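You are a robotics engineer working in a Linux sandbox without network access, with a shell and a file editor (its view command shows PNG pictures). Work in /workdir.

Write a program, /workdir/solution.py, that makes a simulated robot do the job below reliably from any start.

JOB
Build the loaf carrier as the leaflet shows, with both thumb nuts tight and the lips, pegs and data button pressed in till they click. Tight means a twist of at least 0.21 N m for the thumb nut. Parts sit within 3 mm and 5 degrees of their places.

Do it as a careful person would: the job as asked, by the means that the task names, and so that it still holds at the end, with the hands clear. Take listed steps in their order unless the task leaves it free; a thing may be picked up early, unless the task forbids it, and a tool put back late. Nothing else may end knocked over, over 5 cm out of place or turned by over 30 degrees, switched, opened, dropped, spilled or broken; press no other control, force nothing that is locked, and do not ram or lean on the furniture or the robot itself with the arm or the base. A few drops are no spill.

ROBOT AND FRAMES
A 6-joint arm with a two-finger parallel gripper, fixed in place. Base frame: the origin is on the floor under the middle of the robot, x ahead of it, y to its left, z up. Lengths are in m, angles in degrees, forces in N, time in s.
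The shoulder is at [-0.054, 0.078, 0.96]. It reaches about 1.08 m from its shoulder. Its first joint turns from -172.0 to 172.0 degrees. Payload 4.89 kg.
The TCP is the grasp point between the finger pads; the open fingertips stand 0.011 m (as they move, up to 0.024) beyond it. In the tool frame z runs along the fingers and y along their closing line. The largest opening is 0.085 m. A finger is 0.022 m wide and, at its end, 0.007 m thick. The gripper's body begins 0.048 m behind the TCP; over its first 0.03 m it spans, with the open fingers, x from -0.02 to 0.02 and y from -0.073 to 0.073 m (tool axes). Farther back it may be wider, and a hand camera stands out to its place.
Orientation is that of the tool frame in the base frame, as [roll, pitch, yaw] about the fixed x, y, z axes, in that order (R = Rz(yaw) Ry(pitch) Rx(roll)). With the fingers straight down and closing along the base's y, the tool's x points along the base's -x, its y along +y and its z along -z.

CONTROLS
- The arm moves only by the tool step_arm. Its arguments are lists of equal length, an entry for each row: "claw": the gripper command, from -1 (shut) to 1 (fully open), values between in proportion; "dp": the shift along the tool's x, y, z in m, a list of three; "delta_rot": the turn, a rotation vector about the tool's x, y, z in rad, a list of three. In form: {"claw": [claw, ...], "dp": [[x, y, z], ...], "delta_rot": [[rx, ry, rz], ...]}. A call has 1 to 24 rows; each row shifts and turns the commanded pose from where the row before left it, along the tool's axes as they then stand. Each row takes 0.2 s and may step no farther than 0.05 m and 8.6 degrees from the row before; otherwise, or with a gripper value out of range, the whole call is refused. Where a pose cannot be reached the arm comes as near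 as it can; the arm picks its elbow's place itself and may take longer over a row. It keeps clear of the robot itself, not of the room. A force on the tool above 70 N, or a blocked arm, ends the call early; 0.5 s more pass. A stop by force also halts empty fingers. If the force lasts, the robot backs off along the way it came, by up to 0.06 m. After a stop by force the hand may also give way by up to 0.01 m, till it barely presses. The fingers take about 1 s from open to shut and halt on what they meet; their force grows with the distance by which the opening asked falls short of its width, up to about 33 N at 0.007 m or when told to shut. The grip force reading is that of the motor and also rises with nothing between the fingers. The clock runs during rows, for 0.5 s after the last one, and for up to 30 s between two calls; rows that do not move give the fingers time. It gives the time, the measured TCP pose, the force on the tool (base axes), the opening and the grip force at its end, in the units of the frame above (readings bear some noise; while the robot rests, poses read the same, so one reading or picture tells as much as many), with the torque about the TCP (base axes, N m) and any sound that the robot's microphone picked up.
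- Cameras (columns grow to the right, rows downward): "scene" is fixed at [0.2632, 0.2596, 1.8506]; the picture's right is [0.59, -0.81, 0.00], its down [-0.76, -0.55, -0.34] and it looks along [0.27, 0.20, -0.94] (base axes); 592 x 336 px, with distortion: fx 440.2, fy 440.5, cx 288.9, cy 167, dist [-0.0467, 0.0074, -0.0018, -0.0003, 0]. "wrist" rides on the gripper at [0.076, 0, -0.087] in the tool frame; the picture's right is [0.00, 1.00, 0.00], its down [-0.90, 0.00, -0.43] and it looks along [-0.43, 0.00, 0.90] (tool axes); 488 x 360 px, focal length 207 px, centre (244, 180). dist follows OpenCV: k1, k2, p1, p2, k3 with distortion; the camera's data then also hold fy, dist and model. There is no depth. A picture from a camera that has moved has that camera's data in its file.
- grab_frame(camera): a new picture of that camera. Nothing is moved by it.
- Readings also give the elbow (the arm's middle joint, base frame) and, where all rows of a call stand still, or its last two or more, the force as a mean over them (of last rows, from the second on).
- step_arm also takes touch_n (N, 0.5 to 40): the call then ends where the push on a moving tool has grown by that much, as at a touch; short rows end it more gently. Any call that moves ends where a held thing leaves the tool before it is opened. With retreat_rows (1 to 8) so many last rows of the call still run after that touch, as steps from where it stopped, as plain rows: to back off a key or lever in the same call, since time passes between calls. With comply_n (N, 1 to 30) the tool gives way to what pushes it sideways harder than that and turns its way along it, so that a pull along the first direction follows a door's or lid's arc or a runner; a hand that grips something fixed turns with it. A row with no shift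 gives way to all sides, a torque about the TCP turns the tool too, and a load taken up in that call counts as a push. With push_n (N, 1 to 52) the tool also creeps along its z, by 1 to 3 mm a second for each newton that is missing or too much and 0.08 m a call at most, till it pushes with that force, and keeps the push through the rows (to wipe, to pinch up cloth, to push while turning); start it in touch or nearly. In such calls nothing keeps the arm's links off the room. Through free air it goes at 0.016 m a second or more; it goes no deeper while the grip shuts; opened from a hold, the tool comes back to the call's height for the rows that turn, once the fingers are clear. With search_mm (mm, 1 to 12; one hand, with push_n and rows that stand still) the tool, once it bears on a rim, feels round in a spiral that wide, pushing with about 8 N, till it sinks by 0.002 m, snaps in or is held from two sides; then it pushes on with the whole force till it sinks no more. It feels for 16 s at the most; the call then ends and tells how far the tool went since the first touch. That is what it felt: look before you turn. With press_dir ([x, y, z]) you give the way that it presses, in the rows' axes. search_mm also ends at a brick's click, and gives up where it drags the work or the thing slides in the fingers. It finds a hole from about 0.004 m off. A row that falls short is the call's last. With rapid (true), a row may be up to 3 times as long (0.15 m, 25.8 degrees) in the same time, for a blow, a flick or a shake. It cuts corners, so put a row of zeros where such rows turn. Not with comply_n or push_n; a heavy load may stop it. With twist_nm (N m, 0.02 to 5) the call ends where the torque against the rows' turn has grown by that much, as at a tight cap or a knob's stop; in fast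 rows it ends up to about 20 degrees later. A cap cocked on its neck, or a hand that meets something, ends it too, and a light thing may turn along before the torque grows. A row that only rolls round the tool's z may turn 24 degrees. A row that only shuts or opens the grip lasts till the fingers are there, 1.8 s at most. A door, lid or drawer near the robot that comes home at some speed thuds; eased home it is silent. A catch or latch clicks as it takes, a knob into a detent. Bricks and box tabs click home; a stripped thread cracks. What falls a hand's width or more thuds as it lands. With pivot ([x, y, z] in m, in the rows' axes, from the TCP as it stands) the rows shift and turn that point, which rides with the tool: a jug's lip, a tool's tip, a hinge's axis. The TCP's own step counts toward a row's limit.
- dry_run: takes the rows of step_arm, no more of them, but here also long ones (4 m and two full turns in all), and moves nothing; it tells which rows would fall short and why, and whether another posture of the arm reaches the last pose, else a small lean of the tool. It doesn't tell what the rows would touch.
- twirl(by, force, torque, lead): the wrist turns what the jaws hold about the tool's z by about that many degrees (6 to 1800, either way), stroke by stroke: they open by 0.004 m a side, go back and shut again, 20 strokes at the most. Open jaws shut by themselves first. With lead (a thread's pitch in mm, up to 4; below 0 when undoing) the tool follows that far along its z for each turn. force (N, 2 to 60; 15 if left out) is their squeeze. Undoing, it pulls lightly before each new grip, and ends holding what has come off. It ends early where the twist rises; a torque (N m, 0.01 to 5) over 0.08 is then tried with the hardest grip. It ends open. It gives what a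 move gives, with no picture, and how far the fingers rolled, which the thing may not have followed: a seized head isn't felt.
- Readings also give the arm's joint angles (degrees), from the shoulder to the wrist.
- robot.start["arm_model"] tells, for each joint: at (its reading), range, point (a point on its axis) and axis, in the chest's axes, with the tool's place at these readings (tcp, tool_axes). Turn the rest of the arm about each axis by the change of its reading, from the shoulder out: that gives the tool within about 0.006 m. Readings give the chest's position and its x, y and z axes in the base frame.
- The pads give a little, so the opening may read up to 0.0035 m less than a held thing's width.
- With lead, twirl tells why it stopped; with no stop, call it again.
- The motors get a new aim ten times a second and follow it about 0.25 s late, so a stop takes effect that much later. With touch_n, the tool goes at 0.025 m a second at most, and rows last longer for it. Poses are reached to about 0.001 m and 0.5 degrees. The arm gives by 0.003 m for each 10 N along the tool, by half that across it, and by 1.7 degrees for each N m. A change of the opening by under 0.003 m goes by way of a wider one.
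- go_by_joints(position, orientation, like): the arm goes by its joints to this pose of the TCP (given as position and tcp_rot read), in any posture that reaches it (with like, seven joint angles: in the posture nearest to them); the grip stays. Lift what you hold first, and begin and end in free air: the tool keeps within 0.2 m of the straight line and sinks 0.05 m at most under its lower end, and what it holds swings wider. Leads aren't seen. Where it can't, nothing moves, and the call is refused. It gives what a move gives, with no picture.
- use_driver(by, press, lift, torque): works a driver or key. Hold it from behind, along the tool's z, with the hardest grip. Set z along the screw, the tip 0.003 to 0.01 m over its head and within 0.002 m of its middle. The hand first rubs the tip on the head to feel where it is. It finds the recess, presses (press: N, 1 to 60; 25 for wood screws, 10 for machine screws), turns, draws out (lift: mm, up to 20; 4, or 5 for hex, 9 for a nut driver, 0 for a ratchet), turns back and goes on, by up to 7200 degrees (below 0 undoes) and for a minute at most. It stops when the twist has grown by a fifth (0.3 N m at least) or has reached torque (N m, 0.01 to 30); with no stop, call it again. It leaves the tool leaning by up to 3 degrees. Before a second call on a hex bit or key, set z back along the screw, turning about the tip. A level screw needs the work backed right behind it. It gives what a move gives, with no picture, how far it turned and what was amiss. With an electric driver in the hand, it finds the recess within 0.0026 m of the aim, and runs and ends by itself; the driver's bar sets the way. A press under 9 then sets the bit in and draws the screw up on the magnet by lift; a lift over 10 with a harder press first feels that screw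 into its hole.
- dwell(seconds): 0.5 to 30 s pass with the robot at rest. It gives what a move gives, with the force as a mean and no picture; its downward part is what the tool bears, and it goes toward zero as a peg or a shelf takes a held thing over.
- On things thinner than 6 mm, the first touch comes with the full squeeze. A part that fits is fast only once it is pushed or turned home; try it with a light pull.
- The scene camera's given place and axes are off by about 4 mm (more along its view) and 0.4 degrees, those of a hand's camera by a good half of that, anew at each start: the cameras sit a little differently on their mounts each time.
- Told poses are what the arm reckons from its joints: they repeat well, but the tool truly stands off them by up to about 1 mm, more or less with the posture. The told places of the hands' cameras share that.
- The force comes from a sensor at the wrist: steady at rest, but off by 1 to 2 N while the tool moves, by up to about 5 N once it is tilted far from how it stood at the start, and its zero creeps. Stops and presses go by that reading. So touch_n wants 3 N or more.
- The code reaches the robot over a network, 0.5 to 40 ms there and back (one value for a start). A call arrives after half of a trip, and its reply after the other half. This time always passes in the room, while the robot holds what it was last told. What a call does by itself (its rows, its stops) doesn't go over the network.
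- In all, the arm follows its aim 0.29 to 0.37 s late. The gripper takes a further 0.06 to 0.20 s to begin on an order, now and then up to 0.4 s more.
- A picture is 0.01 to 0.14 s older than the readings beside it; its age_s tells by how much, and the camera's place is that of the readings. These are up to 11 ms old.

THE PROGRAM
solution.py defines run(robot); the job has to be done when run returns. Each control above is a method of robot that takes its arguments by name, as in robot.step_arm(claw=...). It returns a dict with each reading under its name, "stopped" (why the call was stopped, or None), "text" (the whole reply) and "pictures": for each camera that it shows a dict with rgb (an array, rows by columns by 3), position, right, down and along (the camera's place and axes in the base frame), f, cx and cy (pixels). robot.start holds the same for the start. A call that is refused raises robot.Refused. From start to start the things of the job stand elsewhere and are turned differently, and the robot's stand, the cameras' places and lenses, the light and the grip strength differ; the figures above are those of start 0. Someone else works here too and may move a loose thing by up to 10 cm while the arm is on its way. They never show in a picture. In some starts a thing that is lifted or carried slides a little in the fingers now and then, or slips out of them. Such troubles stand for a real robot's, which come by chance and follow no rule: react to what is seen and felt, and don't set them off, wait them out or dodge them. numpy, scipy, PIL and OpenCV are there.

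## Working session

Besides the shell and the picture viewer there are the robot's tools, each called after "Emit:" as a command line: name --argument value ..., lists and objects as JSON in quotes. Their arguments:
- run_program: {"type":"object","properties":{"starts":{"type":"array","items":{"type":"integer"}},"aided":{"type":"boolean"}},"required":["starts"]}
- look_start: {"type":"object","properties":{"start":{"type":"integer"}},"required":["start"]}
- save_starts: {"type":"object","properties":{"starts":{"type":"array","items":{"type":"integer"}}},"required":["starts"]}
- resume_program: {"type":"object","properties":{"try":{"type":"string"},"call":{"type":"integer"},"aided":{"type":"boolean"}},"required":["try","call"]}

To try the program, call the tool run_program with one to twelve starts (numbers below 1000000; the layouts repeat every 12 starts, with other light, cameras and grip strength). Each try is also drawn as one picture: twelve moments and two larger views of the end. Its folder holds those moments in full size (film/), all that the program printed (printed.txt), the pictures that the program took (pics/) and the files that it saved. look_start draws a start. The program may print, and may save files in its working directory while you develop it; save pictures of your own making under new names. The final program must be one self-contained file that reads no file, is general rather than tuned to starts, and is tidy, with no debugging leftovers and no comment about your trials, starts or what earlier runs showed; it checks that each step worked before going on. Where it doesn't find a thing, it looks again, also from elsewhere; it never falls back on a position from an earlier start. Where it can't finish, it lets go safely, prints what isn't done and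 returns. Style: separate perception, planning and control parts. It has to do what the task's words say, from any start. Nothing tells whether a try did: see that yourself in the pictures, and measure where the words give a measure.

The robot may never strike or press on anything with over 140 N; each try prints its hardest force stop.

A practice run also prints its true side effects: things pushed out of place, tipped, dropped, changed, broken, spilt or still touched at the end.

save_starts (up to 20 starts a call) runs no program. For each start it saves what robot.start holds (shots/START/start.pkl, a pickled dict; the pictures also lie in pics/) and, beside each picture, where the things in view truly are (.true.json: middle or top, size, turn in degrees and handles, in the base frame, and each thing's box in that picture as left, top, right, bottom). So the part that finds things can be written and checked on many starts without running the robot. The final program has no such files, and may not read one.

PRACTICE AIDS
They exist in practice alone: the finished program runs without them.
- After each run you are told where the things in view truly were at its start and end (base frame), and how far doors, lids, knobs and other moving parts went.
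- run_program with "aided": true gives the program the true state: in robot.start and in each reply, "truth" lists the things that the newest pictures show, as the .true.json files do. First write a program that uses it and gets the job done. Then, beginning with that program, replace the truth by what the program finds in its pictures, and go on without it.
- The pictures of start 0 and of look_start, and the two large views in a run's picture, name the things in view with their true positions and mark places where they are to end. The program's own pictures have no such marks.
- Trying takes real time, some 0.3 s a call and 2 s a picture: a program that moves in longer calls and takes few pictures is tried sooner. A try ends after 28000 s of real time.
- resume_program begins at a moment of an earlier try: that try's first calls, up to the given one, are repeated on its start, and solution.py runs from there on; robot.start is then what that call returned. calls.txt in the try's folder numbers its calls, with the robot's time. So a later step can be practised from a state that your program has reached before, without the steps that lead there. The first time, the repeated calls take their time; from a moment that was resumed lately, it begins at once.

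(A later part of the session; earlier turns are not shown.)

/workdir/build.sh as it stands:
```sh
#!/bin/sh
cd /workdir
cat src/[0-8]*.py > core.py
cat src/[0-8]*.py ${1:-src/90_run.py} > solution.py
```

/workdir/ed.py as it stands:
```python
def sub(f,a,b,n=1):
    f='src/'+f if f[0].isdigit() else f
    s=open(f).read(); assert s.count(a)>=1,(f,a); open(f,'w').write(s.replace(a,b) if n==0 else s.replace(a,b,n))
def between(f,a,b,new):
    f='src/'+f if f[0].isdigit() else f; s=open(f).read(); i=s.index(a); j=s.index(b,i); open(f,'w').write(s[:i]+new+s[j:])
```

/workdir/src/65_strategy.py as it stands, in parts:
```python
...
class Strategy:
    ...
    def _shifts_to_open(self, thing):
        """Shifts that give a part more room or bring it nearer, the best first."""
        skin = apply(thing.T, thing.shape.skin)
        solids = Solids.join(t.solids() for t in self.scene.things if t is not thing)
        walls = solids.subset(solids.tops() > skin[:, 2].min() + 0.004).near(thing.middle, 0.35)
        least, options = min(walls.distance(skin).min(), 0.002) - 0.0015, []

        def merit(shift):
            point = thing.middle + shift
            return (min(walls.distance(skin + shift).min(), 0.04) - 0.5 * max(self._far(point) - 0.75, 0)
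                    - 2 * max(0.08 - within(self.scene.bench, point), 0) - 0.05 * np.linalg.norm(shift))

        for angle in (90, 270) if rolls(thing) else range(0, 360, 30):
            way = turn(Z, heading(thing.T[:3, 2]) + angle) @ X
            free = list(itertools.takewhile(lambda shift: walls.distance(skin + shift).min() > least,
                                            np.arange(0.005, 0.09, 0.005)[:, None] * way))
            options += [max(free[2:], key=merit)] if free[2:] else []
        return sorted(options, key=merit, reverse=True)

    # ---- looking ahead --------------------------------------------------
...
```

```bash
cd /workdir; cat src/70_arm.py src/75_hand.py; cat t25.py
```

```text
# ======================================================================
# Control, part 1: the arm
# ======================================================================

class Trouble(Exception):
    """A step has not gone as planned; `where` is a point that is worth another look."""

    def __init__(self, what, where=None):
        super().__init__(what)
        self.where = where


class Impasse(Exception):
    """The job cannot be finished."""


class Arm:
    """Turns poses into rows, and keeps track of the pose that the arm has been told."""

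    def __init__(self, robot):
        self.robot = robot
        self.heard = ''
        self.held = None            # the width of what the fingers should be holding
        self._read(robot.start)
        self.aim = self.tool
        self.order_opening(self.opening)

    def order_opening(self, opening):
        """Sets the opening that goes with the next rows."""
        self.claw = float(np.clip(2 * opening / FULL_OPENING - 1, -1, 1))

    def _read(self, reply):
        R = Rotation.from_euler('xyz', reply['tcp_rot'], degrees=True).as_matrix()
        self.tool = pose(reply['position'], R)
        self.force, self.torque = np.array(reply['force']), np.array(reply['torque'])
        self.opening = reply['width']
        self.heard += f" {reply.get('heard', '')}"
        return reply.get('stopped') or ('out of reach' if 'out of reach' in reply['text'] else None)

    def _rows(self, poses):
        steps = np.array([difference(a, b) for a, b in zip([self.aim] + poses, poses)])
        return {'claw': [self.claw] * len(poses), 'dp': steps[:, :3].tolist(),
                'delta_rot': steps[:, 3:].tolist()}

    def _thinned(self, path, stride):
        """As few poses of a dense path as the rows allow, with a gentle start and end."""
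        rows, last = [], self.aim
        for i, T in enumerate(path):
            to_go = gap(T, path[-1])[0]
            limit = min(stride, 0.012 * (len(rows) + 1), 0.012 + 0.5 * to_go)
            ahead = gap(last, path[i + 1]) if i + 1 < len(path) else (np.inf, np.inf)
            if ahead[0] > limit or ahead[1] > 8.4:
                rows.append(T)
                last = T
        return rows

    def run(self, poses, **options):
        """Runs one row per pose. Returns why the arm stopped early, or None."""
        for i in range(0, len(poses), 24):
            chunk = poses[i:i + 24]
            stop = self._read(self.robot.step_arm(**self._rows(chunk), **options))
            if stop and "on the row's line" in stop:
                way = chunk[-1][:3, 3] - self.aim[:3, 3]
                share = (self.tool[:3, 3] - self.aim[:3, 3]) @ way / max(way @ way, 1e-8)
                self.aim = blend(self.aim, chunk[-1], share)
            else:
                self.aim = self.tool if stop or 'push_n' in options else chunk[-1]
            if self.held and self.opening < self.held - 0.003:
                raise Trouble('a part has slipped in the fingers', self.tool[:3, 3])
            if stop:
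                return stop
        return None

    def follow(self, path):
        rows = self._thinned(path, 0.045)
        return self.run(rows + rows[-1:] * 2)

    def straight(self, goal, step=0.01, rest=0, **options):
        distance, angle = gap(self.aim, goal)
        count = int(max(distance / step, angle / 8)) + 1
        rows = [blend(self.aim, goal, s) for s in np.linspace(0, 1, count + 1)[1:]]
        return self.run(rows + rows[-1:] * rest, **options)

    def level_with(self, z):
        return shifted(self.aim, (z - self.aim[2, 3]) * Z)

    def resync(self):
        """At rest in free air the tool stands where it has been told to."""
        distance, angle = gap(self.aim, self.tool)
        if distance > 0.002 or angle > 1.0:
            self.aim = self.tool

    def settle(self, goal):
        """Goes to a pose close by and corrects the aim once, as the joints stick a little."""
        self.straight(goal, rest=1)
        distance, angle = gap(self.tool, goal)
        if distance > 0.0005 or angle > 0.25:
            self.straight(nudged(self.aim, 0.8 * difference(self.tool, goal)), rest=1)

    def search(self):
        """Feels round in a spiral, pushing straight down, till the held part sinks."""
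        self.run([self.aim] * 2, push_n=3, search_mm=4, press_dir=(-self.aim[2, :3]).tolist())

    def set_opening(self, opening):
        self.held = None
        self.order_opening(opening)
        self.run([self.aim])

    def twirl(self, degrees, torque):
        """Turns a nut. Tells whether the twist has risen to the torque."""
        stop = self._read(self.robot.twirl(by=degrees, lead=PITCH * np.sign(degrees), torque=torque))
        self.aim = self.tool
        self.order_opening(self.opening)
        return bool(stop) and 'rose to the torque' in stop


# ======================================================================
# Control, part 2: fitting a held part by feel
# ======================================================================

GIVE = 3000.0           # N/m; how the arm gives along the tool
PROBES = {'peg': (7, 20), 'button': (7, 20), 'rail': (8, 14), 'end plate': (7, 12, 17)}
ON_THREAD = 0.0105      # a nut that stands lower than this is past the end of its rod
RAIL_BLOCKED = 0.33     # N m about the TCP when one end of the rail bears on a tie rod
PAST_THREAD = 0.112     # an end plate that stands lower than this is on the plain part of its rod


def pecks(pitch, count):
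    """Offsets on a honeycomb, nearest first; the first coordinate is the less certain one."""
    points = [(i + j / 2, 0.866 * j) for i in range(-5, 6) for j in range(-3, 4)]
    return pitch * np.array(sorted(points, key=lambda p: np.hypot(p[0] / 1.5, p[1]))[:count])


class Fitter:
    """Brings a held part down to its seat; `seat` is the tool's pose once it is there."""

    def __init__(self, arm, thing, seat, entry):
        self.arm, self.thing, self.seat, self.entry = arm, thing, seat, entry
        self.goal = seat @ thing.grip
        self.slack = 0.0025 if thing.kind == 'rail' else 0.004
        self.hindered = False

    @property
    def height(self):
        return self.arm.tool[2, 3] - self.seat[2, 3]

    def _trouble(self, what):
        return Trouble(f'the {self.thing.kind} {what}', self.goal[:3, 3])

    def lower(self, height, force, step=0.002):
        """Goes down to a height over the seat, or till it pushes with a force."""
        return self.arm.straight(self.arm.level_with(self.seat[2, 3] + height), step, touch_n=force)

    def push(self, height=0.0, step=0.002):
        """Pushes down with rising forces. Tells whether the part has got to a height."""
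        for force in PROBES.get(self.thing.kind, (7, 10)):
            self.lower(height - 0.003 - force / GIVE, force, step)
            if self.height < height + self.slack:
                return True
        self.hindered = True
        return False

    def work_in(self, height=0.0, step=0.002):
        """Pushes down to a height, feeling round for the hole wherever the part bears on a rim."""
        last = np.inf
        while not self.push(height, step):
            if self.height > last - 0.002:
                raise self._trouble('does not go in')
            last = self.height
            self.arm.search()

    def peck(self, starts, attempt):
        """Makes an attempt from one pose after the other, till one of them works."""
        arm = self.arm
        for i, start in enumerate(starts):
            if i:
                arm.straight(arm.level_with(start[2, 3]), 0.006)
                arm.straight(start)
            if attempt():
                return
        raise self._trouble('does not go in')

    def line_up(self, tool):
        self.arm.straight(tool, 0.004, touch_n=7)
        if self.arm.tool[2, 3] > tool[2, 3] + 0.003:
            raise self._trouble('meets something too early')
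        self.arm.settle(tool)

    def set_down(self):
        """Stands the part on a flat surface."""
        self.line_up(shifted(self.seat, 0.01 * Z))
        self.lower(-0.012, 4)

    def insert(self):
        kind = self.thing.kind
        if kind == 'rail':
            self.thread_rail()
        else:
            self.line_up(shifted(self.seat, (self.entry + 0.005) * Z))
        if kind == 'nut':
            across = unit(self.arm.aim[:3, 0] * (1, 1, 0))
            self.peck([shifted(self.arm.aim, a * across + b * np.cross(Z, across))
                       for a, b in pecks(0.0012, 9)], self.roll_on)
        elif self.entry == TIE_TOP:
            self.thread_plate()
        else:
            self.work_in()

    def click(self):
        """Presses ever harder till the part clicks. Tells whether it has."""
        for force in (15, 25, 33):
            if 'snap' not in self.arm.heard:
                self.lower(-0.003 - force / GIVE, force)
        return 'snap' in self.arm.heard

    def roll_on(self):
        """Rolls a nut, pushing lightly, till it sinks to where the thread takes it."""
        arm = self.arm
        self.lower(0.003, 4)
        axis = apply(arm.aim, self.thing.grip[:3, 3])
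        arm.run([turned(arm.aim, Z, -8 * k, axis) for k in range(1, 12)], push_n=5)
        return self.height < ON_THREAD

    def thread_plate(self):
        """Puts an end plate over its tie rod, slides it down and swings it on to the dowel."""
        self.work_in(PAST_THREAD)
        self.work_in(DOWEL_HEIGHT + 0.01, 0.005)
        rod, start = apply(self.goal, (FENCE_X, 0, 0)), self.arm.level_with(self.seat[2, 3] + 0.02)
        self.peck([turned(start, Z, swing, rod) for swing in (0, 0.8, -0.8, 1.6, -1.6, 2.6, -2.6)],
                  lambda: self.push() or (self.height < DOWEL_HEIGHT - 0.003 and self.rock(rod)))

    def rock(self, pivot):
        """Rocks a part that sticks, pushing on. Tells whether it has got to its seat."""
        arm = self.arm
        rows = [turned(arm.aim, axis, angle, pivot) for axis in self.goal[:3, :3].T[::-1]
                for angle in (0.7, 0.7, -0.7, -0.7, 0)]
        arm.run(rows, push_n=12, press_dir=(-arm.aim[2, :3]).tolist())
        return self.height < self.slack

    def thread_rail(self):
        """Puts the rail over the tie rods, one end after the other. An end that bears on
        its rod shows as a torque, long before the force is large enough to be felt."""
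        arm, across, along = self.arm, self.goal[:3, 0], self.goal[:3, 1]
        end = apply(self.goal, (0, END_Y, 0))

        def slanted(tool, drop):
            return turned(tool, across, np.degrees(drop / (2 * END_Y)), end + self.entry * Z)

        def sinks(pose_at):
            free, start = arm.torque @ across, arm.aim
            for depth in (0.003, 0.005, 0.007, 0.009):
                arm.run([pose_at(start, depth)])
                if abs(arm.torque @ across - free) > RAIL_BLOCKED:
                    return False
            return True

        self.line_up(slanted(shifted(self.seat, (self.entry + 0.003) * Z), -0.009))
        self.peck([shifted(arm.aim, a * across + b * along) for a, b in pecks(0.0009, 23)],
                  lambda: sinks(lambda tool, depth: shifted(tool, -depth * Z)))
        self.peck([shifted(turned(arm.aim, Z, np.degrees(a / (2 * END_Y)), end), 0.4 * b * along)
                   for a, b in pecks(0.0009, 23)], lambda: sinks(slanted))


# ======================================================================
# Control, part 3: taking, carrying and fastening parts
# ======================================================================

TIGHT = 0.3             # N m
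NUT_OPENING = 0.048


class Hand:
    """Moves about the scene and works on it, checking each step."""

    def __init__(self, arm, eyes, planner, scene):
        self.arm, self.eyes, self.planner, self.scene = arm, eyes, planner, scene
        self.load = self.grip = self.site = None
        self.tries = 0

    def space(self, opening=None):
        return self.planner.space(self.arm.opening if opening is None else opening, self.load)

    def go(self, goal, opening=None):
        """Goes to a pose round all that is known, opening or shutting empty fingers meanwhile."""
        arm, space = self.arm, self.space(opening)
        if opening is not None and space.clearance(arm.aim, 0.005) < 0.004:
            self.rise()
        path = space.route(arm.aim, goal)
        if path is None:
            self.rise()
            path = space.route(arm.aim, goal)
        if path is None:
            raise Trouble('there is no free way')
        if opening is not None:
            arm.order_opening(opening)
        if arm.follow(path):
            raise Trouble('the arm was stopped on its way', arm.tool[:3, 3])
        arm.resync()

    def rise(self, by=0.05, step=0.012):
        self.arm.straight(self.space().climb(self.arm.aim, by)[-1], step, rest=1)

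    def back_off(self):
        self.arm.aim = self.arm.tool
        self.arm.straight(backed(self.arm.aim), 0.012, rest=2)

    def close_on(self, tool, width, name, slack=0.003):
        """Comes in along the fingers and shuts them on something of a given width."""
        arm, opening = self.arm, self.arm.opening
        arm.straight(backed(tool, 0.034))
        arm.straight(tool, 0.005, touch_n=8)
        fault = 'out of reach or blocked' if gap(arm.tool, tool)[0] > 0.003 else None
        if not fault:
            arm.set_opening(0.0)
            fault = None if -0.004 < arm.opening - width < slack else 'not between the fingers'
        if fault:
            arm.set_opening(opening)
            self.back_off()
            raise Trouble(f'the {name} is {fault}', tool[:3, 3])

    # ---- carrying -------------------------------------------------------

    def carry(self, move):
        self.take(move.thing, move.pick, move.hold)
        self.deliver(move.site)

    def take(self, thing, pick, hold):
        arm, eyes = self.arm, self.eyes
        thing.T = thing.T @ pick.spin
        relative = inverse(thing.T) @ pick.tool
        self.go(backed(pick.tool), pick.opening)
        view = eyes.look()
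        if eyes.shows(view, thing) and eyes.track(thing, [view]) < thing.doubt:
            thing.doubt -= 0.15
            raise Trouble(f'the {thing.kind} does not look as expected', thing.middle)
        thing.failed.add(id(hold))
        skew = angle_between(relative[:3, 1], hold.tool[:3, 1])
        self.close_on(thing.T @ relative, hold.width, thing.kind, 0.003 + 0.0006 * skew)
        thing.grip = aligned(inverse(arm.tool) @ thing.T, hold)
        self.load, self.grip, self.site, self.tries = thing, Grip(thing, self.scene.things), None, 0
        arm.held = min(hold.width, arm.opening)
        arm.straight(shifted(arm.aim, PULL_OUT * Z), 0.006, rest=2)
        for _ in range(4):
            if arm.opening > hold.width + 0.002:        # still held askew by its slot
                self.grip.touched = True
                self.rise(0.01, 0.003)
        self.grip.update(eyes.look())

    def deliver(self, site):
        """Puts the held part on one of a site's goals and lets it go."""
        arm, thing, self.site = self.arm, self.load, site
        drop = self.hover(site)
        goal = frame_of(site) @ drop.goal @ drop.spin
        fitter = Fitter(arm, thing, goal @ inverse(thing.grip), site.entry)
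        mounting, arm.heard, clicked = site.base is self.scene.floor, '', False
        try:
            fitter.insert() if site.entry else fitter.set_down()
            if mounting and thing.kind in SNAPS:
                clicked = fitter.click()
                if not clicked and not self.tries and fitter.height < 0.001:
                    raise Trouble(f'the {thing.kind} does not click', goal[:3, 3])
            elif fitter.hindered:
                self.check_grip(goal)
        except Trouble:
            arm.held, self.grip.touched = None, True
            arm.straight(arm.level_with(fitter.seat[2, 3] + site.entry + HOVER), 0.008)
            raise
        self.let_go(goal)
        if mounting:
            self.scene.mount(thing, drop.goal, clicked)
        if mounting and thing.kind == 'nut':
            return self.tighten(thing)
        self.back_off()
        if mounting:
            self.check_seat(thing)
        elif self.eyes.track(thing, [self.eyes.look()]) < GOOD_MATCH:
            raise Trouble(f'the {thing.kind} is not seen as it was put', thing.middle)

    def way_down(self, site):
        """How the part, as it is held now, can be put on one of a site's goals; or None."""
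        return self.planner.drop(self.load, self.load.grip, self.arm.opening, site, slack=0.002)

    def hover(self, site):
        """Holds the part over its goal, and looks at both till they are as expected."""
        thing, eyes = self.load, self.eyes
        for _ in range(4):
            drop = self.way_down(site)
            if drop is None:
                raise Trouble(f'the {thing.kind} cannot be put down as it is held')

            def over():
                seat = frame_of(site) @ drop.goal @ drop.spin @ inverse(thing.grip)
                return shifted(seat, (site.entry + HOVER) * Z)

            self.go(over())
            view = eyes.look()
            self.grip.update(view)
            if site.base is self.scene.floor:
                self.check_floor(view, thing.shape.solids.moved(site.base.T @ drop.goal))
            distance, angle = gap(over(), self.arm.tool)
            if distance < 0.006 and angle < 3:
                return drop
        raise Trouble(f'the {thing.kind} keeps moving in the fingers')

    def let_go(self, at):
        self.arm.set_opening(self.arm.opening + 2 * RELEASE)
        self.arm.aim = self.arm.tool
        self.load.T, self.load.grip, self.load.failed = at, None, set()
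        self.load = None

    def put_down(self, point):
        """Lowers the part as it is held over a point of the bench, and lets go at the touch."""
        arm, thing = self.arm, self.load
        R = turn(Z, heading(point - self.planner.chain.base[:2]) - heading(-arm.aim[:3, 0]))
        R = R @ arm.aim[:3, :3]
        low = thing.shape.extent(R @ thing.grip[:3, :3])[0][2] + (R @ thing.grip[:3, 3])[2]
        self.go(pose((*point, BENCH_Z + 0.06 - min(low, -0.03)), R))
        arm.straight(arm.level_with(BENCH_Z), 0.004, touch_n=4)
        self.let_go(arm.tool @ thing.grip)
        self.back_off()
        raise Trouble(f'the {thing.kind} has been put down unsteadily', thing.middle)

    def take_stock(self):
        """After a setback: finds out whether the part is still held, and strikes it off if not."""
        arm = self.arm
        if self.load:
            arm.held = None
            arm.run([arm.aim] * 3)
            if arm.opening > 0.004:
                arm.held = arm.opening
            else:
                self.scene.things.remove(self.load)
                self.load = None
        arm.resync()

    # ---- checking and fastening -----------------------------------------

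    def check_grip(self, goal):
        """Makes sure that the held part has gone in, and has not just slid in the fingers."""
        self.grip.touched = True
        self.grip.update(self.eyes.look())
        distance, angle = gap(self.arm.tool @ self.load.grip, goal)
        if distance > 0.006 or angle > 5:
            raise Trouble(f'the {self.load.kind} has slid in the fingers', goal[:3, 3])

    def check_floor(self, view, focus=None):
        match = self.eyes.track_floor([view], focus=focus)
        if match is not None and match < FLOOR_MATCH:
            raise Trouble('the floor is not where it was', self.scene.floor.p)

    def height_of(self, thing):
        """How far a mounted part stands over its seat."""
        view = self.eyes.look()
        self.check_floor(view)
        height = self.eyes.height(thing, [view])
        if height is None:
            raise Trouble(f'the {thing.kind} is not seen in its place', thing.middle)
        return height

    def check_seat(self, thing):
        if self.height_of(thing) > SEATED and thing.kind not in SNAPS:
            thing.fast = False

    def fasten(self, thing):
        if thing.kind == 'nut':
            above = self.planner.over_nut(shifted(thing.T, 0.007 * Z))
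            self.go(backed(above), NUT_OPENING)
            self.tighten(thing)
        else:
            self.press(thing)

    def press(self, thing):
        """Presses a part home with the shut fingertips. If it will not go, it counts as loose."""
        arm = self.arm
        top = apply(thing.T, (0, 0, thing.shape.skin[:, 2].max()))
        tool = self.planner.reach_for(top + 0.008 * Z, 0.0, 0.0, (0, 15, 30), without=[thing])
        if tool is None:
            raise Trouble(f'the {thing.kind} cannot be pressed')
        self.go(shifted(tool, 0.03 * Z), 0.0)
        arm.heard, force = '', 38 if thing.kind in SNAPS else 12
        arm.straight(shifted(tool, -(0.011 + force / GIVE) * Z), 0.003, touch_n=force)
        arm.straight(shifted(tool, 0.04 * Z), rest=2)
        height = self.height_of(thing)
        thing.fast = 'snap' in arm.heard or height < (SEATED / 2 if thing.kind in SNAPS else SEATED)
        if not thing.fast:
            thing.place, thing.T = None, shifted(thing.T, height * Z)

    def tighten(self, nut):
        """Screws a nut down from its rod's end till the twist rises and it sits on the rail."""
        arm, tight = self.arm, False
        arm.set_opening(NUT_OPENING)
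        try:
            for _ in range(8):
                height = self.height_of(nut)
                if tight and height < SEATED:
                    nut.fast = True
                    return
                tool = self.planner.over_nut(shifted(nut.T, height * Z), heading(-arm.aim[:3, 0]))
                if gap(arm.tool, tool)[0] > 0.01 and arm.straight(backed(tool, 0.004), 0.005, touch_n=8):
                    break
                arm.settle(tool)
                if tight:
                    arm.twirl(-270, 2 * TIGHT)
                tight = arm.twirl(1800, TIGHT)
            raise Trouble('the nut does not get tight', nut.middle)
        finally:
            last_joint = np.degrees(self.planner.chain.joints(arm.aim)[0][0, 5])
            arm.straight(turned(backed(arm.aim), Z, 0.15 * last_joint), rest=1)

    def rake(self, stroke):
        """Draws a part along with the shut fingertips. Tells whether it may have been met."""
        arm = self.arm
        self.go(shifted(stroke.tool, 0.03 * Z), 0.0)
        touched = arm.straight(shifted(stroke.tool, -0.005 * bool(stroke.force) * Z), 0.002, touch_n=4)
        if touched or not stroke.force:
            arm.straight(shifted(arm.aim, -stroke.force / GIVE * Z), 0.002)
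            arm.straight(shifted(arm.aim, stroke.shift), 0.003, touch_n=20)
        arm.straight(shifted(arm.aim, 0.03 * Z), 0.005, rest=1)
        return bool(touched) or not stroke.force

    def pull_floor(self, drag):
        """Takes the floor by a tie rod and slides it over the bench."""
        arm, floor = self.arm, self.scene.floor
        tool = self.planner.pull(self.scene, drag.rod, drag.shift)
        if tool is None:
            raise Trouble('the tie rod cannot be taken')
        relative = inverse(floor.T) @ tool
        self.go(backed(tool), ROD_OPENING)
        self.check_floor(self.eyes.look())
        self.close_on(floor.T @ relative, 0.008, 'tie rod')
        before = arm.tool[:3, 3]
        arm.straight(shifted(arm.aim, drag.shift), 0.004, touch_n=35)
        *_, after = dragged(floor.T, drag.rod, (arm.tool[:3, 3] - before) * (1, 1, 0))
        self.scene.set_floor(after)
        arm.set_opening(ROD_OPENING)
        self.back_off()


# a dropped part lying at random: is there a way to get it mounted?
from t13 import *
import core
kind=sys.argv[1]; rng=np.random.default_rng(1)
for trial in range(int(sys.argv[2])):
    s=12+trial%12; sc=world(s); c=Chain(start); P=Planner(c,sc.things); S=Strategy(P,sc); log=[]; t0=time.time()
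    d=S.drag()
    if d: sc.set_floor(d.poses[-1])
    for k in PLACES:
        for t in sc.loose(k)[(k==kind):][:(rng.integers(len(PLACES[k])) if k==kind else 9)]: sc.mount(t,sc.free_places(k)[0],True)
        if k==kind: break
    t=sc.loose(kind)[0]; home=t.middle[:2]
    while True:
        p=home+(sc.floor.p[:2]-home)*rng.uniform(0,1.1)+rng.normal(0,0.04,2)
        up=RESTS[kind][rng.integers(len(RESTS[kind]))][0]
        lev=levels(p,sc.things,0.012)[-1]
        t.T=resting(kind,up,p,rng.uniform(0,360),lev)
        if overlap(t,sc.things)<0.001 and within(sc.bench,p)>0.03 and is_borne(t,sc.things):
            if len(sys.argv)<4: break
            way=turn(Z,heading(t.T[:3,2])+90 if rolls(t) else rng.uniform(0,360))@X*rng.choice([-1,1])
            for n in range(300):
                t.T=shifted(t.T,0.001*way)
                if overlap(t,sc.things)>0.0012: break
            t.T=shifted(t.T,-0.001*way); p=t.middle[:2]
            if n<299 and within(sc.bench,p)>0.03 and is_borne(t,sc.things): break
    if sys.argv[-1] in('leaflet','edge','front'):
        L=sc.one('leaflet') if sys.argv[-1]=='leaflet' else sc.floor; x={'leaflet':-0.0045,'edge':0.0725,'front':-0.0725}[sys.argv[-1]]
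        p=apply(L.T,(x,rng.uniform(-0.14,0.14),0))[:2]; t.T=resting(kind,X,p,heading(L.T[:3,0])+90); lev=0.74
    for o in sc.loose(kind):
        if o is not t: sc.things.remove(o)
    tool=pose((0.5,0.3,1.05),facing(0)); head='%d %s up%s lev%.3f fl%s'%(s,p.round(2),up.astype(int),lev,(apply(inverse(sc.floor.T),t.middle)[:2]*1000).round())
    for n in range(9):
        if t.place is not None: break
        m=S.toward_carrier(kind)
        if not m:
            k=S.stroke(t); t.strokes+=1
            if not k: log.append('STUCK'); break
            by=k.shift/2 if rolls(t) and k.force else k.shift
            t.T=shifted(t.T,by); log.append('rake%s f%d l%.0f'%((by[:2]*1000).round(),k.force,180-tilt(k.tool)))
            while not is_borne(t,sc.things) and t.middle[2]>0.745: t.T=shifted(t.T,-0.001*Z)
            continue
        tool=execute(sc,P,tool,m,log)
    print(head,'%.0fs'%(time.time()-t0),' | '.join(log),flush=True)
```

```bash
cd /workdir; python3 - <<'E'
from ed import *
sub('65_strategy.py','''        return sorted(options, key=merit, reverse=True)
''','''        gains = [shift for shift in options if merit(shift) > merit(np.zeros(3))]
        return sorted(gains or options, key=merit, reverse=True)
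''')
E
./build.sh devrun.py; (timeout 280 python3 t25.py rod 8 edge > /tmp/a.txt 2>&1 &  timeout 280 python3 t25.py rod 8 front > /tmp/b.txt 2>&1; wait); cut -c1-330 /tmp/a.txt /tmp/b.txt; sed -n 1,80p src/20_parts.py
```

```text
12 [0.71 0.51] up[1 0 0] lev0.740 fl[72. 81.] 12s STUCK
13 [0.8  0.31] up[1 0 0] lev0.740 fl[ 72. -86.] 35s rake[5. 1.] f5 l10 | rake[5. 1.] f5 l10 | rake[5. 1.] f5 l10 | rake[5. 1.] f5 l10 | rod>rod rack c9.8 l70 | rod c0.0 l0
14 [0.71 0.53] up[1 0 0] lev0.740 fl[ 72. 105.] 14s STUCK
15 [0.78 0.34] up[1 0 0] lev0.740 fl[ 73. -19.] 41s rake[5. 0.] f5 l10 | rake[5. 0.] f5 l10 | rake[5. 0.] f5 l10 | rake[5. 0.] f5 l10 | rod>rod rack c10.0 l70 | rod c0.0 l0
16 [0.8  0.27] up[1 0 0] lev0.740 fl[ 72. -83.] 59s rake[5. 1.] f5 l10 | rake[5. 1.] f5 l10 | rake[5. 1.] f5 l10 | rake[5. 1.] f5 l10 | rod>rod rack c11.8 l70 | rod c0.0 l0
17 [0.7  0.52] up[1 0 0] lev0.740 fl[72. 77.] 13s STUCK
18 [0.79 0.36] up[1 0 0] lev0.740 fl[ 72. -39.] 37s rake[5. 1.] f5 l10 | rake[5. 1.] f5 l10 | rake[5. 1.] f5 l10 | rake[5. 1.] f5 l10 | rod>rod rack c9.8 l70 | rod c0.0 l0
19 [0.72 0.27] up[1 0 0] lev0.740 fl[  72. -104.] 20s STUCK
12 [0.56 0.5 ] up[1 0 0] lev0.740 fl[-73.  81.] 50s rake[-5. -0.] f5 l10 | rake[-5. -0.] f5 l10 | rake[-5. -0.] f5 l10 | rake[-19.  -1.] f0 l55 | rod>rod rack c8.4 l70 | rod c0.0 l0
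13 [0.65 0.28] up[1 0 0] lev0.740 fl[-73. -86.] 49s rake[-6. -1.] f5 l10 | rake[-8. -2.] f5 l10 | rake[-7. -1.] f5 l10 | rod>rod rack c9.9 l70 | rod c0.0 l0
14 [0.57 0.52] up[1 0 0] lev0.740 fl[-73. 105.] 60s rake[-6. -0.] f5 l10 | rake[-5. -0.] f5 l10 | rake[-5. -0.] f5 l10 | rake[-24.  -1.] f0 l55 | rod>rod rack c8.4 l70 | rod c0.0 l0
15 [0.64 0.33] up[1 0 0] lev0.740 fl[-72. -19.] 59s rake[-5. -0.] f5 l10 | rake[-5. -0.] f5 l10 | but>rod rack c0.0 l0 | rake[-5. -0.] f5 l10 | rake[-29.  -1.] f0 l55 | rod>rod rack c8.4 l70 | rod c0.0 l0
16 [0.66 0.26] up[1 0 0] lev0.740 fl[-73. -83.] 50s rake[-6. -1.] f5 l10 | rake[-8. -1.] f5 l10 | rake[-8. -1.] f5 l10 | rod>rod rack c9.7 l70 | rod c0.0 l0
# ======================================================================
# Parts: their shapes and their places on the carrier floor
# ======================================================================
# The floor's frame lies in the middle of its top face, x toward the fence, z up.

BENCH_Z = 0.74
PLATE = 0.016                       # thickness of the floor and of the racks
REST_HEIGHT = 0.012
FENCE_X, LIP_X, SLOT_X, DOWEL_X = 0.046, -0.057, -0.004, -0.044
END_Y, SLOT_Y, LIP_Y, PIN_Y = 0.196, 0.064, 0.128, 0.034
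ROD_YS = (0.16, 0.096, 0.032, -0.032, -0.096, -0.16)
RAIL_Z, RAIL_TOP, TIE_TOP = 0.116, 0.124, 0.141
PIN_HEIGHT, DOWEL_HEIGHT, TIP_LENGTH, STUB = 0.011, 0.016, 0.011, 0.007
NUT_BOSS, NUT_HEIGHT, ROD_RADIUS = 0.007, 0.019, 0.006
PITCH = 1.25                        # mm


def floor_shape():
    s = Shape().box((-0.066, -0.204, -PLATE), (0.066, 0.204, 0), 0.006)
    for y in ROD_YS:
        s.hole(FENCE_X, y, 0, 0.0042)
    for side in (-1, 1):
        s.loop([(SLOT_X + a * 0.0254, side * SLOT_Y + b * 0.0054, 0)
                for a, b in ((-1, -1), (1, -1), (1, 1), (-1, 1))])
        s.cylinder(FENCE_X, side * END_Y, 0, TIE_TOP, 0.004, rims=(False, True))
        s.cylinder(DOWEL_X, side * END_Y, 0, DOWEL_HEIGHT, 0.003, rims=(False, True))
        for y in (-LIP_Y, 0, LIP_Y):
            s.cylinder(LIP_X, y + side * PIN_Y, 0, PIN_HEIGHT, 0.0025, rims=(False, False))
    return s


def lip_shape():
    s = Shape().box((-0.007, -0.048, 0), (0.007, 0.048, 0.016))
    for y, z in itertools.product((-PIN_Y, PIN_Y), (0, 0.016)):
        s.hole(0, y, z, 0.0027)
    return s


def divider_shape():
    half = [(0.025, -0.011), (0.025, 0), (0.04, 0), (0.04, 0.062), (0.028, 0.074)]
    corners = half + [(-x, z) for x, z in reversed(half)]
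    s = Shape().prism([(x, -0.005, z) for x, z in corners], (0, 0.01, 0))
    s.block((-0.04, -0.005, 0), (0.04, 0.005, 0.062))
    s.block((-0.028, -0.005, -0.0), (0.028, 0.005, 0.074))
    s.block((-0.025, -0.005, -0.011), (0.025, 0.005, 0.001))
    for side in (-1, 1):
        s.solid(pose((side * 0.028, 0, 0.062), turn(Y, 45)), (0.00848, 0.005, 0.00848))
    return s


def end_plate_shape():
    corners = [(-0.066, 0), (0.066, 0), (0.066, 0.116), (-0.022, 0.116), (-0.022, 0.076),
               (-0.066, 0.076)]
    s = Shape().prism([(x, -0.008, z) for x, z in corners], (0, 0.016, 0))
    s.block((-0.066, -0.008, 0), (0.066, 0.008, 0.076))
    s.block((-0.022, -0.008, 0), (0.066, 0.008, 0.116))
    for z in (0, 0.116):
        s.hole(FENCE_X, 0, z, 0.0044)
    for z in (0, 0.076):
        s.hole(DOWEL_X, 0, z, 0.0034)
    return s


def rod_shape():
    s = Shape().cylinder(0, 0, 0, RAIL_Z, ROD_RADIUS)
    s.cylinder(0, 0, RAIL_Z, RAIL_Z + 0.007, 0.004, rims=(True, False))
    s.cylinder(0, 0, -0.007, 0, 0.004, rims=(False, True))
    for z in (-TIP_LENGTH, RAIL_Z + TIP_LENGTH):
        s.circle(0, 0, z, 0.002)
    return s.solid(pose((0, 0, RAIL_Z / 2)), (0.002, 0.002, RAIL_Z / 2 + TIP_LENGTH), True)


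def rail_shape():
    s = Shape().box((-0.02, -0.204, 0), (0.02, 0.204, 0.008), 0.006)
    holes = [(y, 0.00465) for y in ROD_YS + (-END_Y, END_Y)]
    for y, r in holes + [(-SLOT_Y, 0.00415), (SLOT_Y, 0.00415), (0, 0.00565)]:
        s.hole(0, y, 0.008, r)
    return s
```

```bash
cd /workdir; cat devrun.py; cat src/90_run.py; cat lg.sh seg.sh; (timeout 500 python3 fake.py 12 > /tmp/a.txt 2>&1 & timeout 500 python3 fake.py 18 > /tmp/b.txt 2>&1; wait); tail -5 /tmp/a.txt /tmp/b.txt | cut -c1-250
```

```text
import time as _time, traceback as _tb, pickle as _pk, builtins as _bi, re as _re
_LOG=open('log.txt','w'); _STATES={}; _COUNT=[0]; LIMIT=[1900,10]
class Enough(Exception): pass
def print(*a):
    line=' '.join(map(str,a)); _LOG.write(line+'\n'); _LOG.flush()
    if _re.match(r'Setback|Stopping|Not |The loaf|END|Trace',line): _bi.print(('#%d '%_R[0].n if _R else '')+line[-260:])
    if line.startswith('Setback'):
        _COUNT[0]+=1
        if _COUNT[0]>LIMIT[1]: _COUNT[0]=-99; raise Enough()
_R=[]
def dump(job):
    e=job.hand.eyes
    _STATES[_R[0].n]=dict(things=[(t.kind,t.T,t.place,t.fast) for t in job.scene.things],bench=job.scene.bench,mount=e.mount.error,palette=e.palette.bench,seat=e.seat)
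    _pk.dump(_STATES,open('states.pkl','wb'))
np.set_printoptions(suppress=True, linewidth=220)
class Logged:
    def __init__(s, r): s.r, s.start, s.Refused, s.n, s.truth, s.t = r, r.start, r.Refused, 0, r.start.get('truth'), 0
    def __getattr__(s, name):
        def call(**k):
            r = getattr(s.r, name)(**k); s.n += 1
            if r.get('truth') and name == 'grab_frame': s.truth = r['truth']
            if name == 'grab_frame': print('  #%d pic' % s.n); return r
            s.t = r['t']
            opt = ' '.join('%s=%s' % (a, round(b, 3)) for a, b in k.items() if a not in ('claw', 'dp', 'delta_rot', 'press_dir'))
            st = (r['stopped'] or '').replace("the force on the tool changed by as much as was asked; the commanded pose now lies on the row's line, as far along as the tool got", 'touch')
            ex = ' '.join('%s=%s' % (a, r[a]) for a in ('heard', 'fingers rolled', 'strokes') if a in r)
            if 'out of reach' in r['text']: ex += ' ' + [l for l in r['text'].split('\n') if 'out of reach' in l][0][:200]
            print('  #%d t%.0f %s%s %s %s %s F%s T%s w%.1f %s %s' % (s.n, r['t'], name[:5], len(k.get('dp', '')), opt, (np.array(r['position']) * 1000).round(1), r['tcp_rot'], r['force'], r['torque'], r['width'] * 1000, st, ex))
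            return r
        return call
def _show(t):
    T = t.T if t.grip is None else t.grip
    import warnings; warnings.simplefilter('ignore')
    return '%s%s %s %s m%.2f' % (t.kind, '' if t.grip is None else '(hand)', (T[:3, 3] * 1000).round(1), Rotation.from_matrix(T[:3, :3]).as_euler('xyz', True).round(1), t.match)
def _truth(R, t):
    if not R.truth: return ''
    name = {'nut': 'thumb nut'}.get(t.kind, t.kind)
    L = [e for e in (R.truth['things'] if isinstance(R.truth, dict) else R.truth) if name in e.get('name', '') and 'centre' in e]
    if not L: return ' TRUE none'
    mid = t.middle if t.kind != 'floor' else apply(t.T, (0, 0, 0.0625))
    key = lambda e: np.array(e['centre'])
    e = min(L, key=lambda e: np.linalg.norm(key(e) - mid))
    return ' TRUE-believed %s yaw %s tilt %s' % (((key(e) - mid) * 1000).round(1), e.get('yaw'), e.get('tilt'))
def _patch(cls, name, before=None, after=None):
    f = getattr(cls, name)
    def g(self, *a, **k):
        if before: print(before(self, *a, **k))
        t0 = _time.process_time(); r = f(self, *a, **k); dt = _time.process_time() - t0
        if after: print(after(r, self, *a, **k) + (' (%.1fs)' % dt if dt > 1.5 else ''))
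        return r
    setattr(cls, name, g)
def instrument(R):
    _patch(Eyes, 'track', None, lambda r, e, t, *a: ' track ' + _show(t) + _truth(R, t))
    _patch(Eyes, 'track_floor', None, lambda r, e, *a, **k: ' floor %.2f %s' % (-1 if r is None else r, _show(e.scene.floor)) + _truth(R, e.scene.floor))
    def ih(r, g, v):
        t = g.thing; t.T = t.pose_in(v); return ' hand slid=%s %s' % (r, _show(t)) + _truth(R, t)
    _patch(Grip, 'update', lambda g, v: ' was ' + _show(g.thing), ih)
    _patch(Eyes, 'height', None, lambda r, e, t, v: ' height %s %s' % (None if r is None else round(r * 1000, 1), _show(t)) + _truth(R, t))
    _patch(Eyes, 'reconsider', None, lambda r, e, t, v: ' reconsidered %s %s' % (t in e.scene.things, _show(t)) + _truth(R, t))
    _patch(Eyes, 'find_missing', None, lambda r, e, *a: ' found ' + ' | '.join(map(_show, r)))
    _patch(Eyes, 'calibrate', None, lambda r, e, v: ' mount %s' % (difference(np.eye(4), e.mount.error) * 1000).round(1))
    _patch(Hand, 'carry', lambda h, m: '== t%.0f #%d CARRY %s -> %s cost %.1f lean %.0f open %.0f' % (R.t, R.n, _show(m.thing), m.site.base.kind if m.site.base else 'bench', m.cost, m.hold.lean, m.pick.opening * 1000))
    for n in ('press', 'tighten'): _patch(Hand, n, lambda h, t, n=n: '== t%.0f #%d %s %s' % (R.t, R.n, n.upper(), _show(t)))
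    _patch(Hand, 'rake', lambda h, s: '== t%.0f #%d RAKE %s by %s force %d' % (R.t, R.n, _show(s.thing), (s.shift * 1000).round(), s.force))
    _patch(Fitter, 'rock', None, lambda r, f, *a: ' rocked %.1f' % (f.height * 1000))
    _patch(Hand, 'pull_floor', lambda h, d: '== t%.0f #%d PULL %s' % (R.t, R.n, (d.shift * 1000).round()))
    _patch(Scout, 'review', lambda h, p: '== t%.0f #%d REVIEW %s' % (R.t, R.n, (np.array(p) * 1000).round()))
    for n in ('search', 'inspect_carrier', 'locate_floor'): _patch(Scout, n, lambda h, *a, n=n: '== t%.0f #%d %s' % (R.t, R.n, n.upper()))
    _patch(Fitter, 'lower', None, lambda r, f, *a: ' left %.1f' % (f.height * 1000))
    _patch(Arm, 'search', lambda a: ' SEARCH-MM')
    _patch(Fitter, 'roll_on', None, lambda r, f, *a: ' rolled %.1f' % (f.height * 1000))
    _patch(Fitter, 'line_up', None, lambda r, f, T: ' lined %s %.2f' % (((T - f.arm.tool)[:3, 3] * 1000).round(1), gap(T, f.arm.tool)[1]))
def run(robot):
    main(robot, lambda job: job.build())
def main(robot, what):
    R = Logged(robot); _R.append(R); instrument(R)
    job = Job(R)
    adv = Job.advance
    def advance(j, kind):
        if R.t > LIMIT[0]: raise Enough()
        dump(j); return adv(j, kind)
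    Job.advance = advance
    try:
        what(job)
    except Enough:
        print('Stopping: dev limit')
    except (Impasse, Trouble, robot.Refused) as trouble:
        print(f'Stopping: {trouble}.')
    except Exception:
        print(_tb.format_exc())
    job.finish()
    print('END t%.0f calls %d' % (R.t, R.n))
def run(robot):
    job = Job(robot)
    try:
        job.build()
    except (Impasse, Trouble, robot.Refused) as trouble:
        print(f'Stopping: {trouble}.')
    finally:
        job.finish()
#!/bin/sh
f=runs/$1/log.txt; [ -f $f ] || f=runs/$1/printed.txt
grep -E "^(==|Setback|Stopping|Not |The loaf|END|Trace|[A-Za-z]*Error| SEARCH)|slid=True|thud|pop|crack|out of reach" $f | grep -v LOCATE | sed -E 's/ \[ *-?0\. +-?0\. +/ [/; s/TRUE-believed/TB/; s/  +/ /g' | cut -c1-${2:-130}
#!/bin/sh
f=runs/$1/log.txt; [ -f $f ] || f=runs/$1/printed.txt
awk -v a=$2 -v b=$3 '/^  #[0-9]+ /{n=substr($1,2)+0} n>=a && n<=b' $f | grep -v -e " pic$" -e "^ was " | sed -E 's/stopped in row //; s/TRUE-believed/TB/; s/touch_n/tn/; s/step_/s/; s/, / /g; s/  +/ /g' | cut -c1-${4:-170}
tail: option used in invalid context -- 5
```

```bash
cd /workdir; for f in /tmp/a.txt /tmp/b.txt; do tail -n 5 $f | cut -c1-250; done; cp -r src src_bak5; ./build.sh devrun.py
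```

```text
#432 The loaf carrier is built.
#459 The loaf carrier is built.
```

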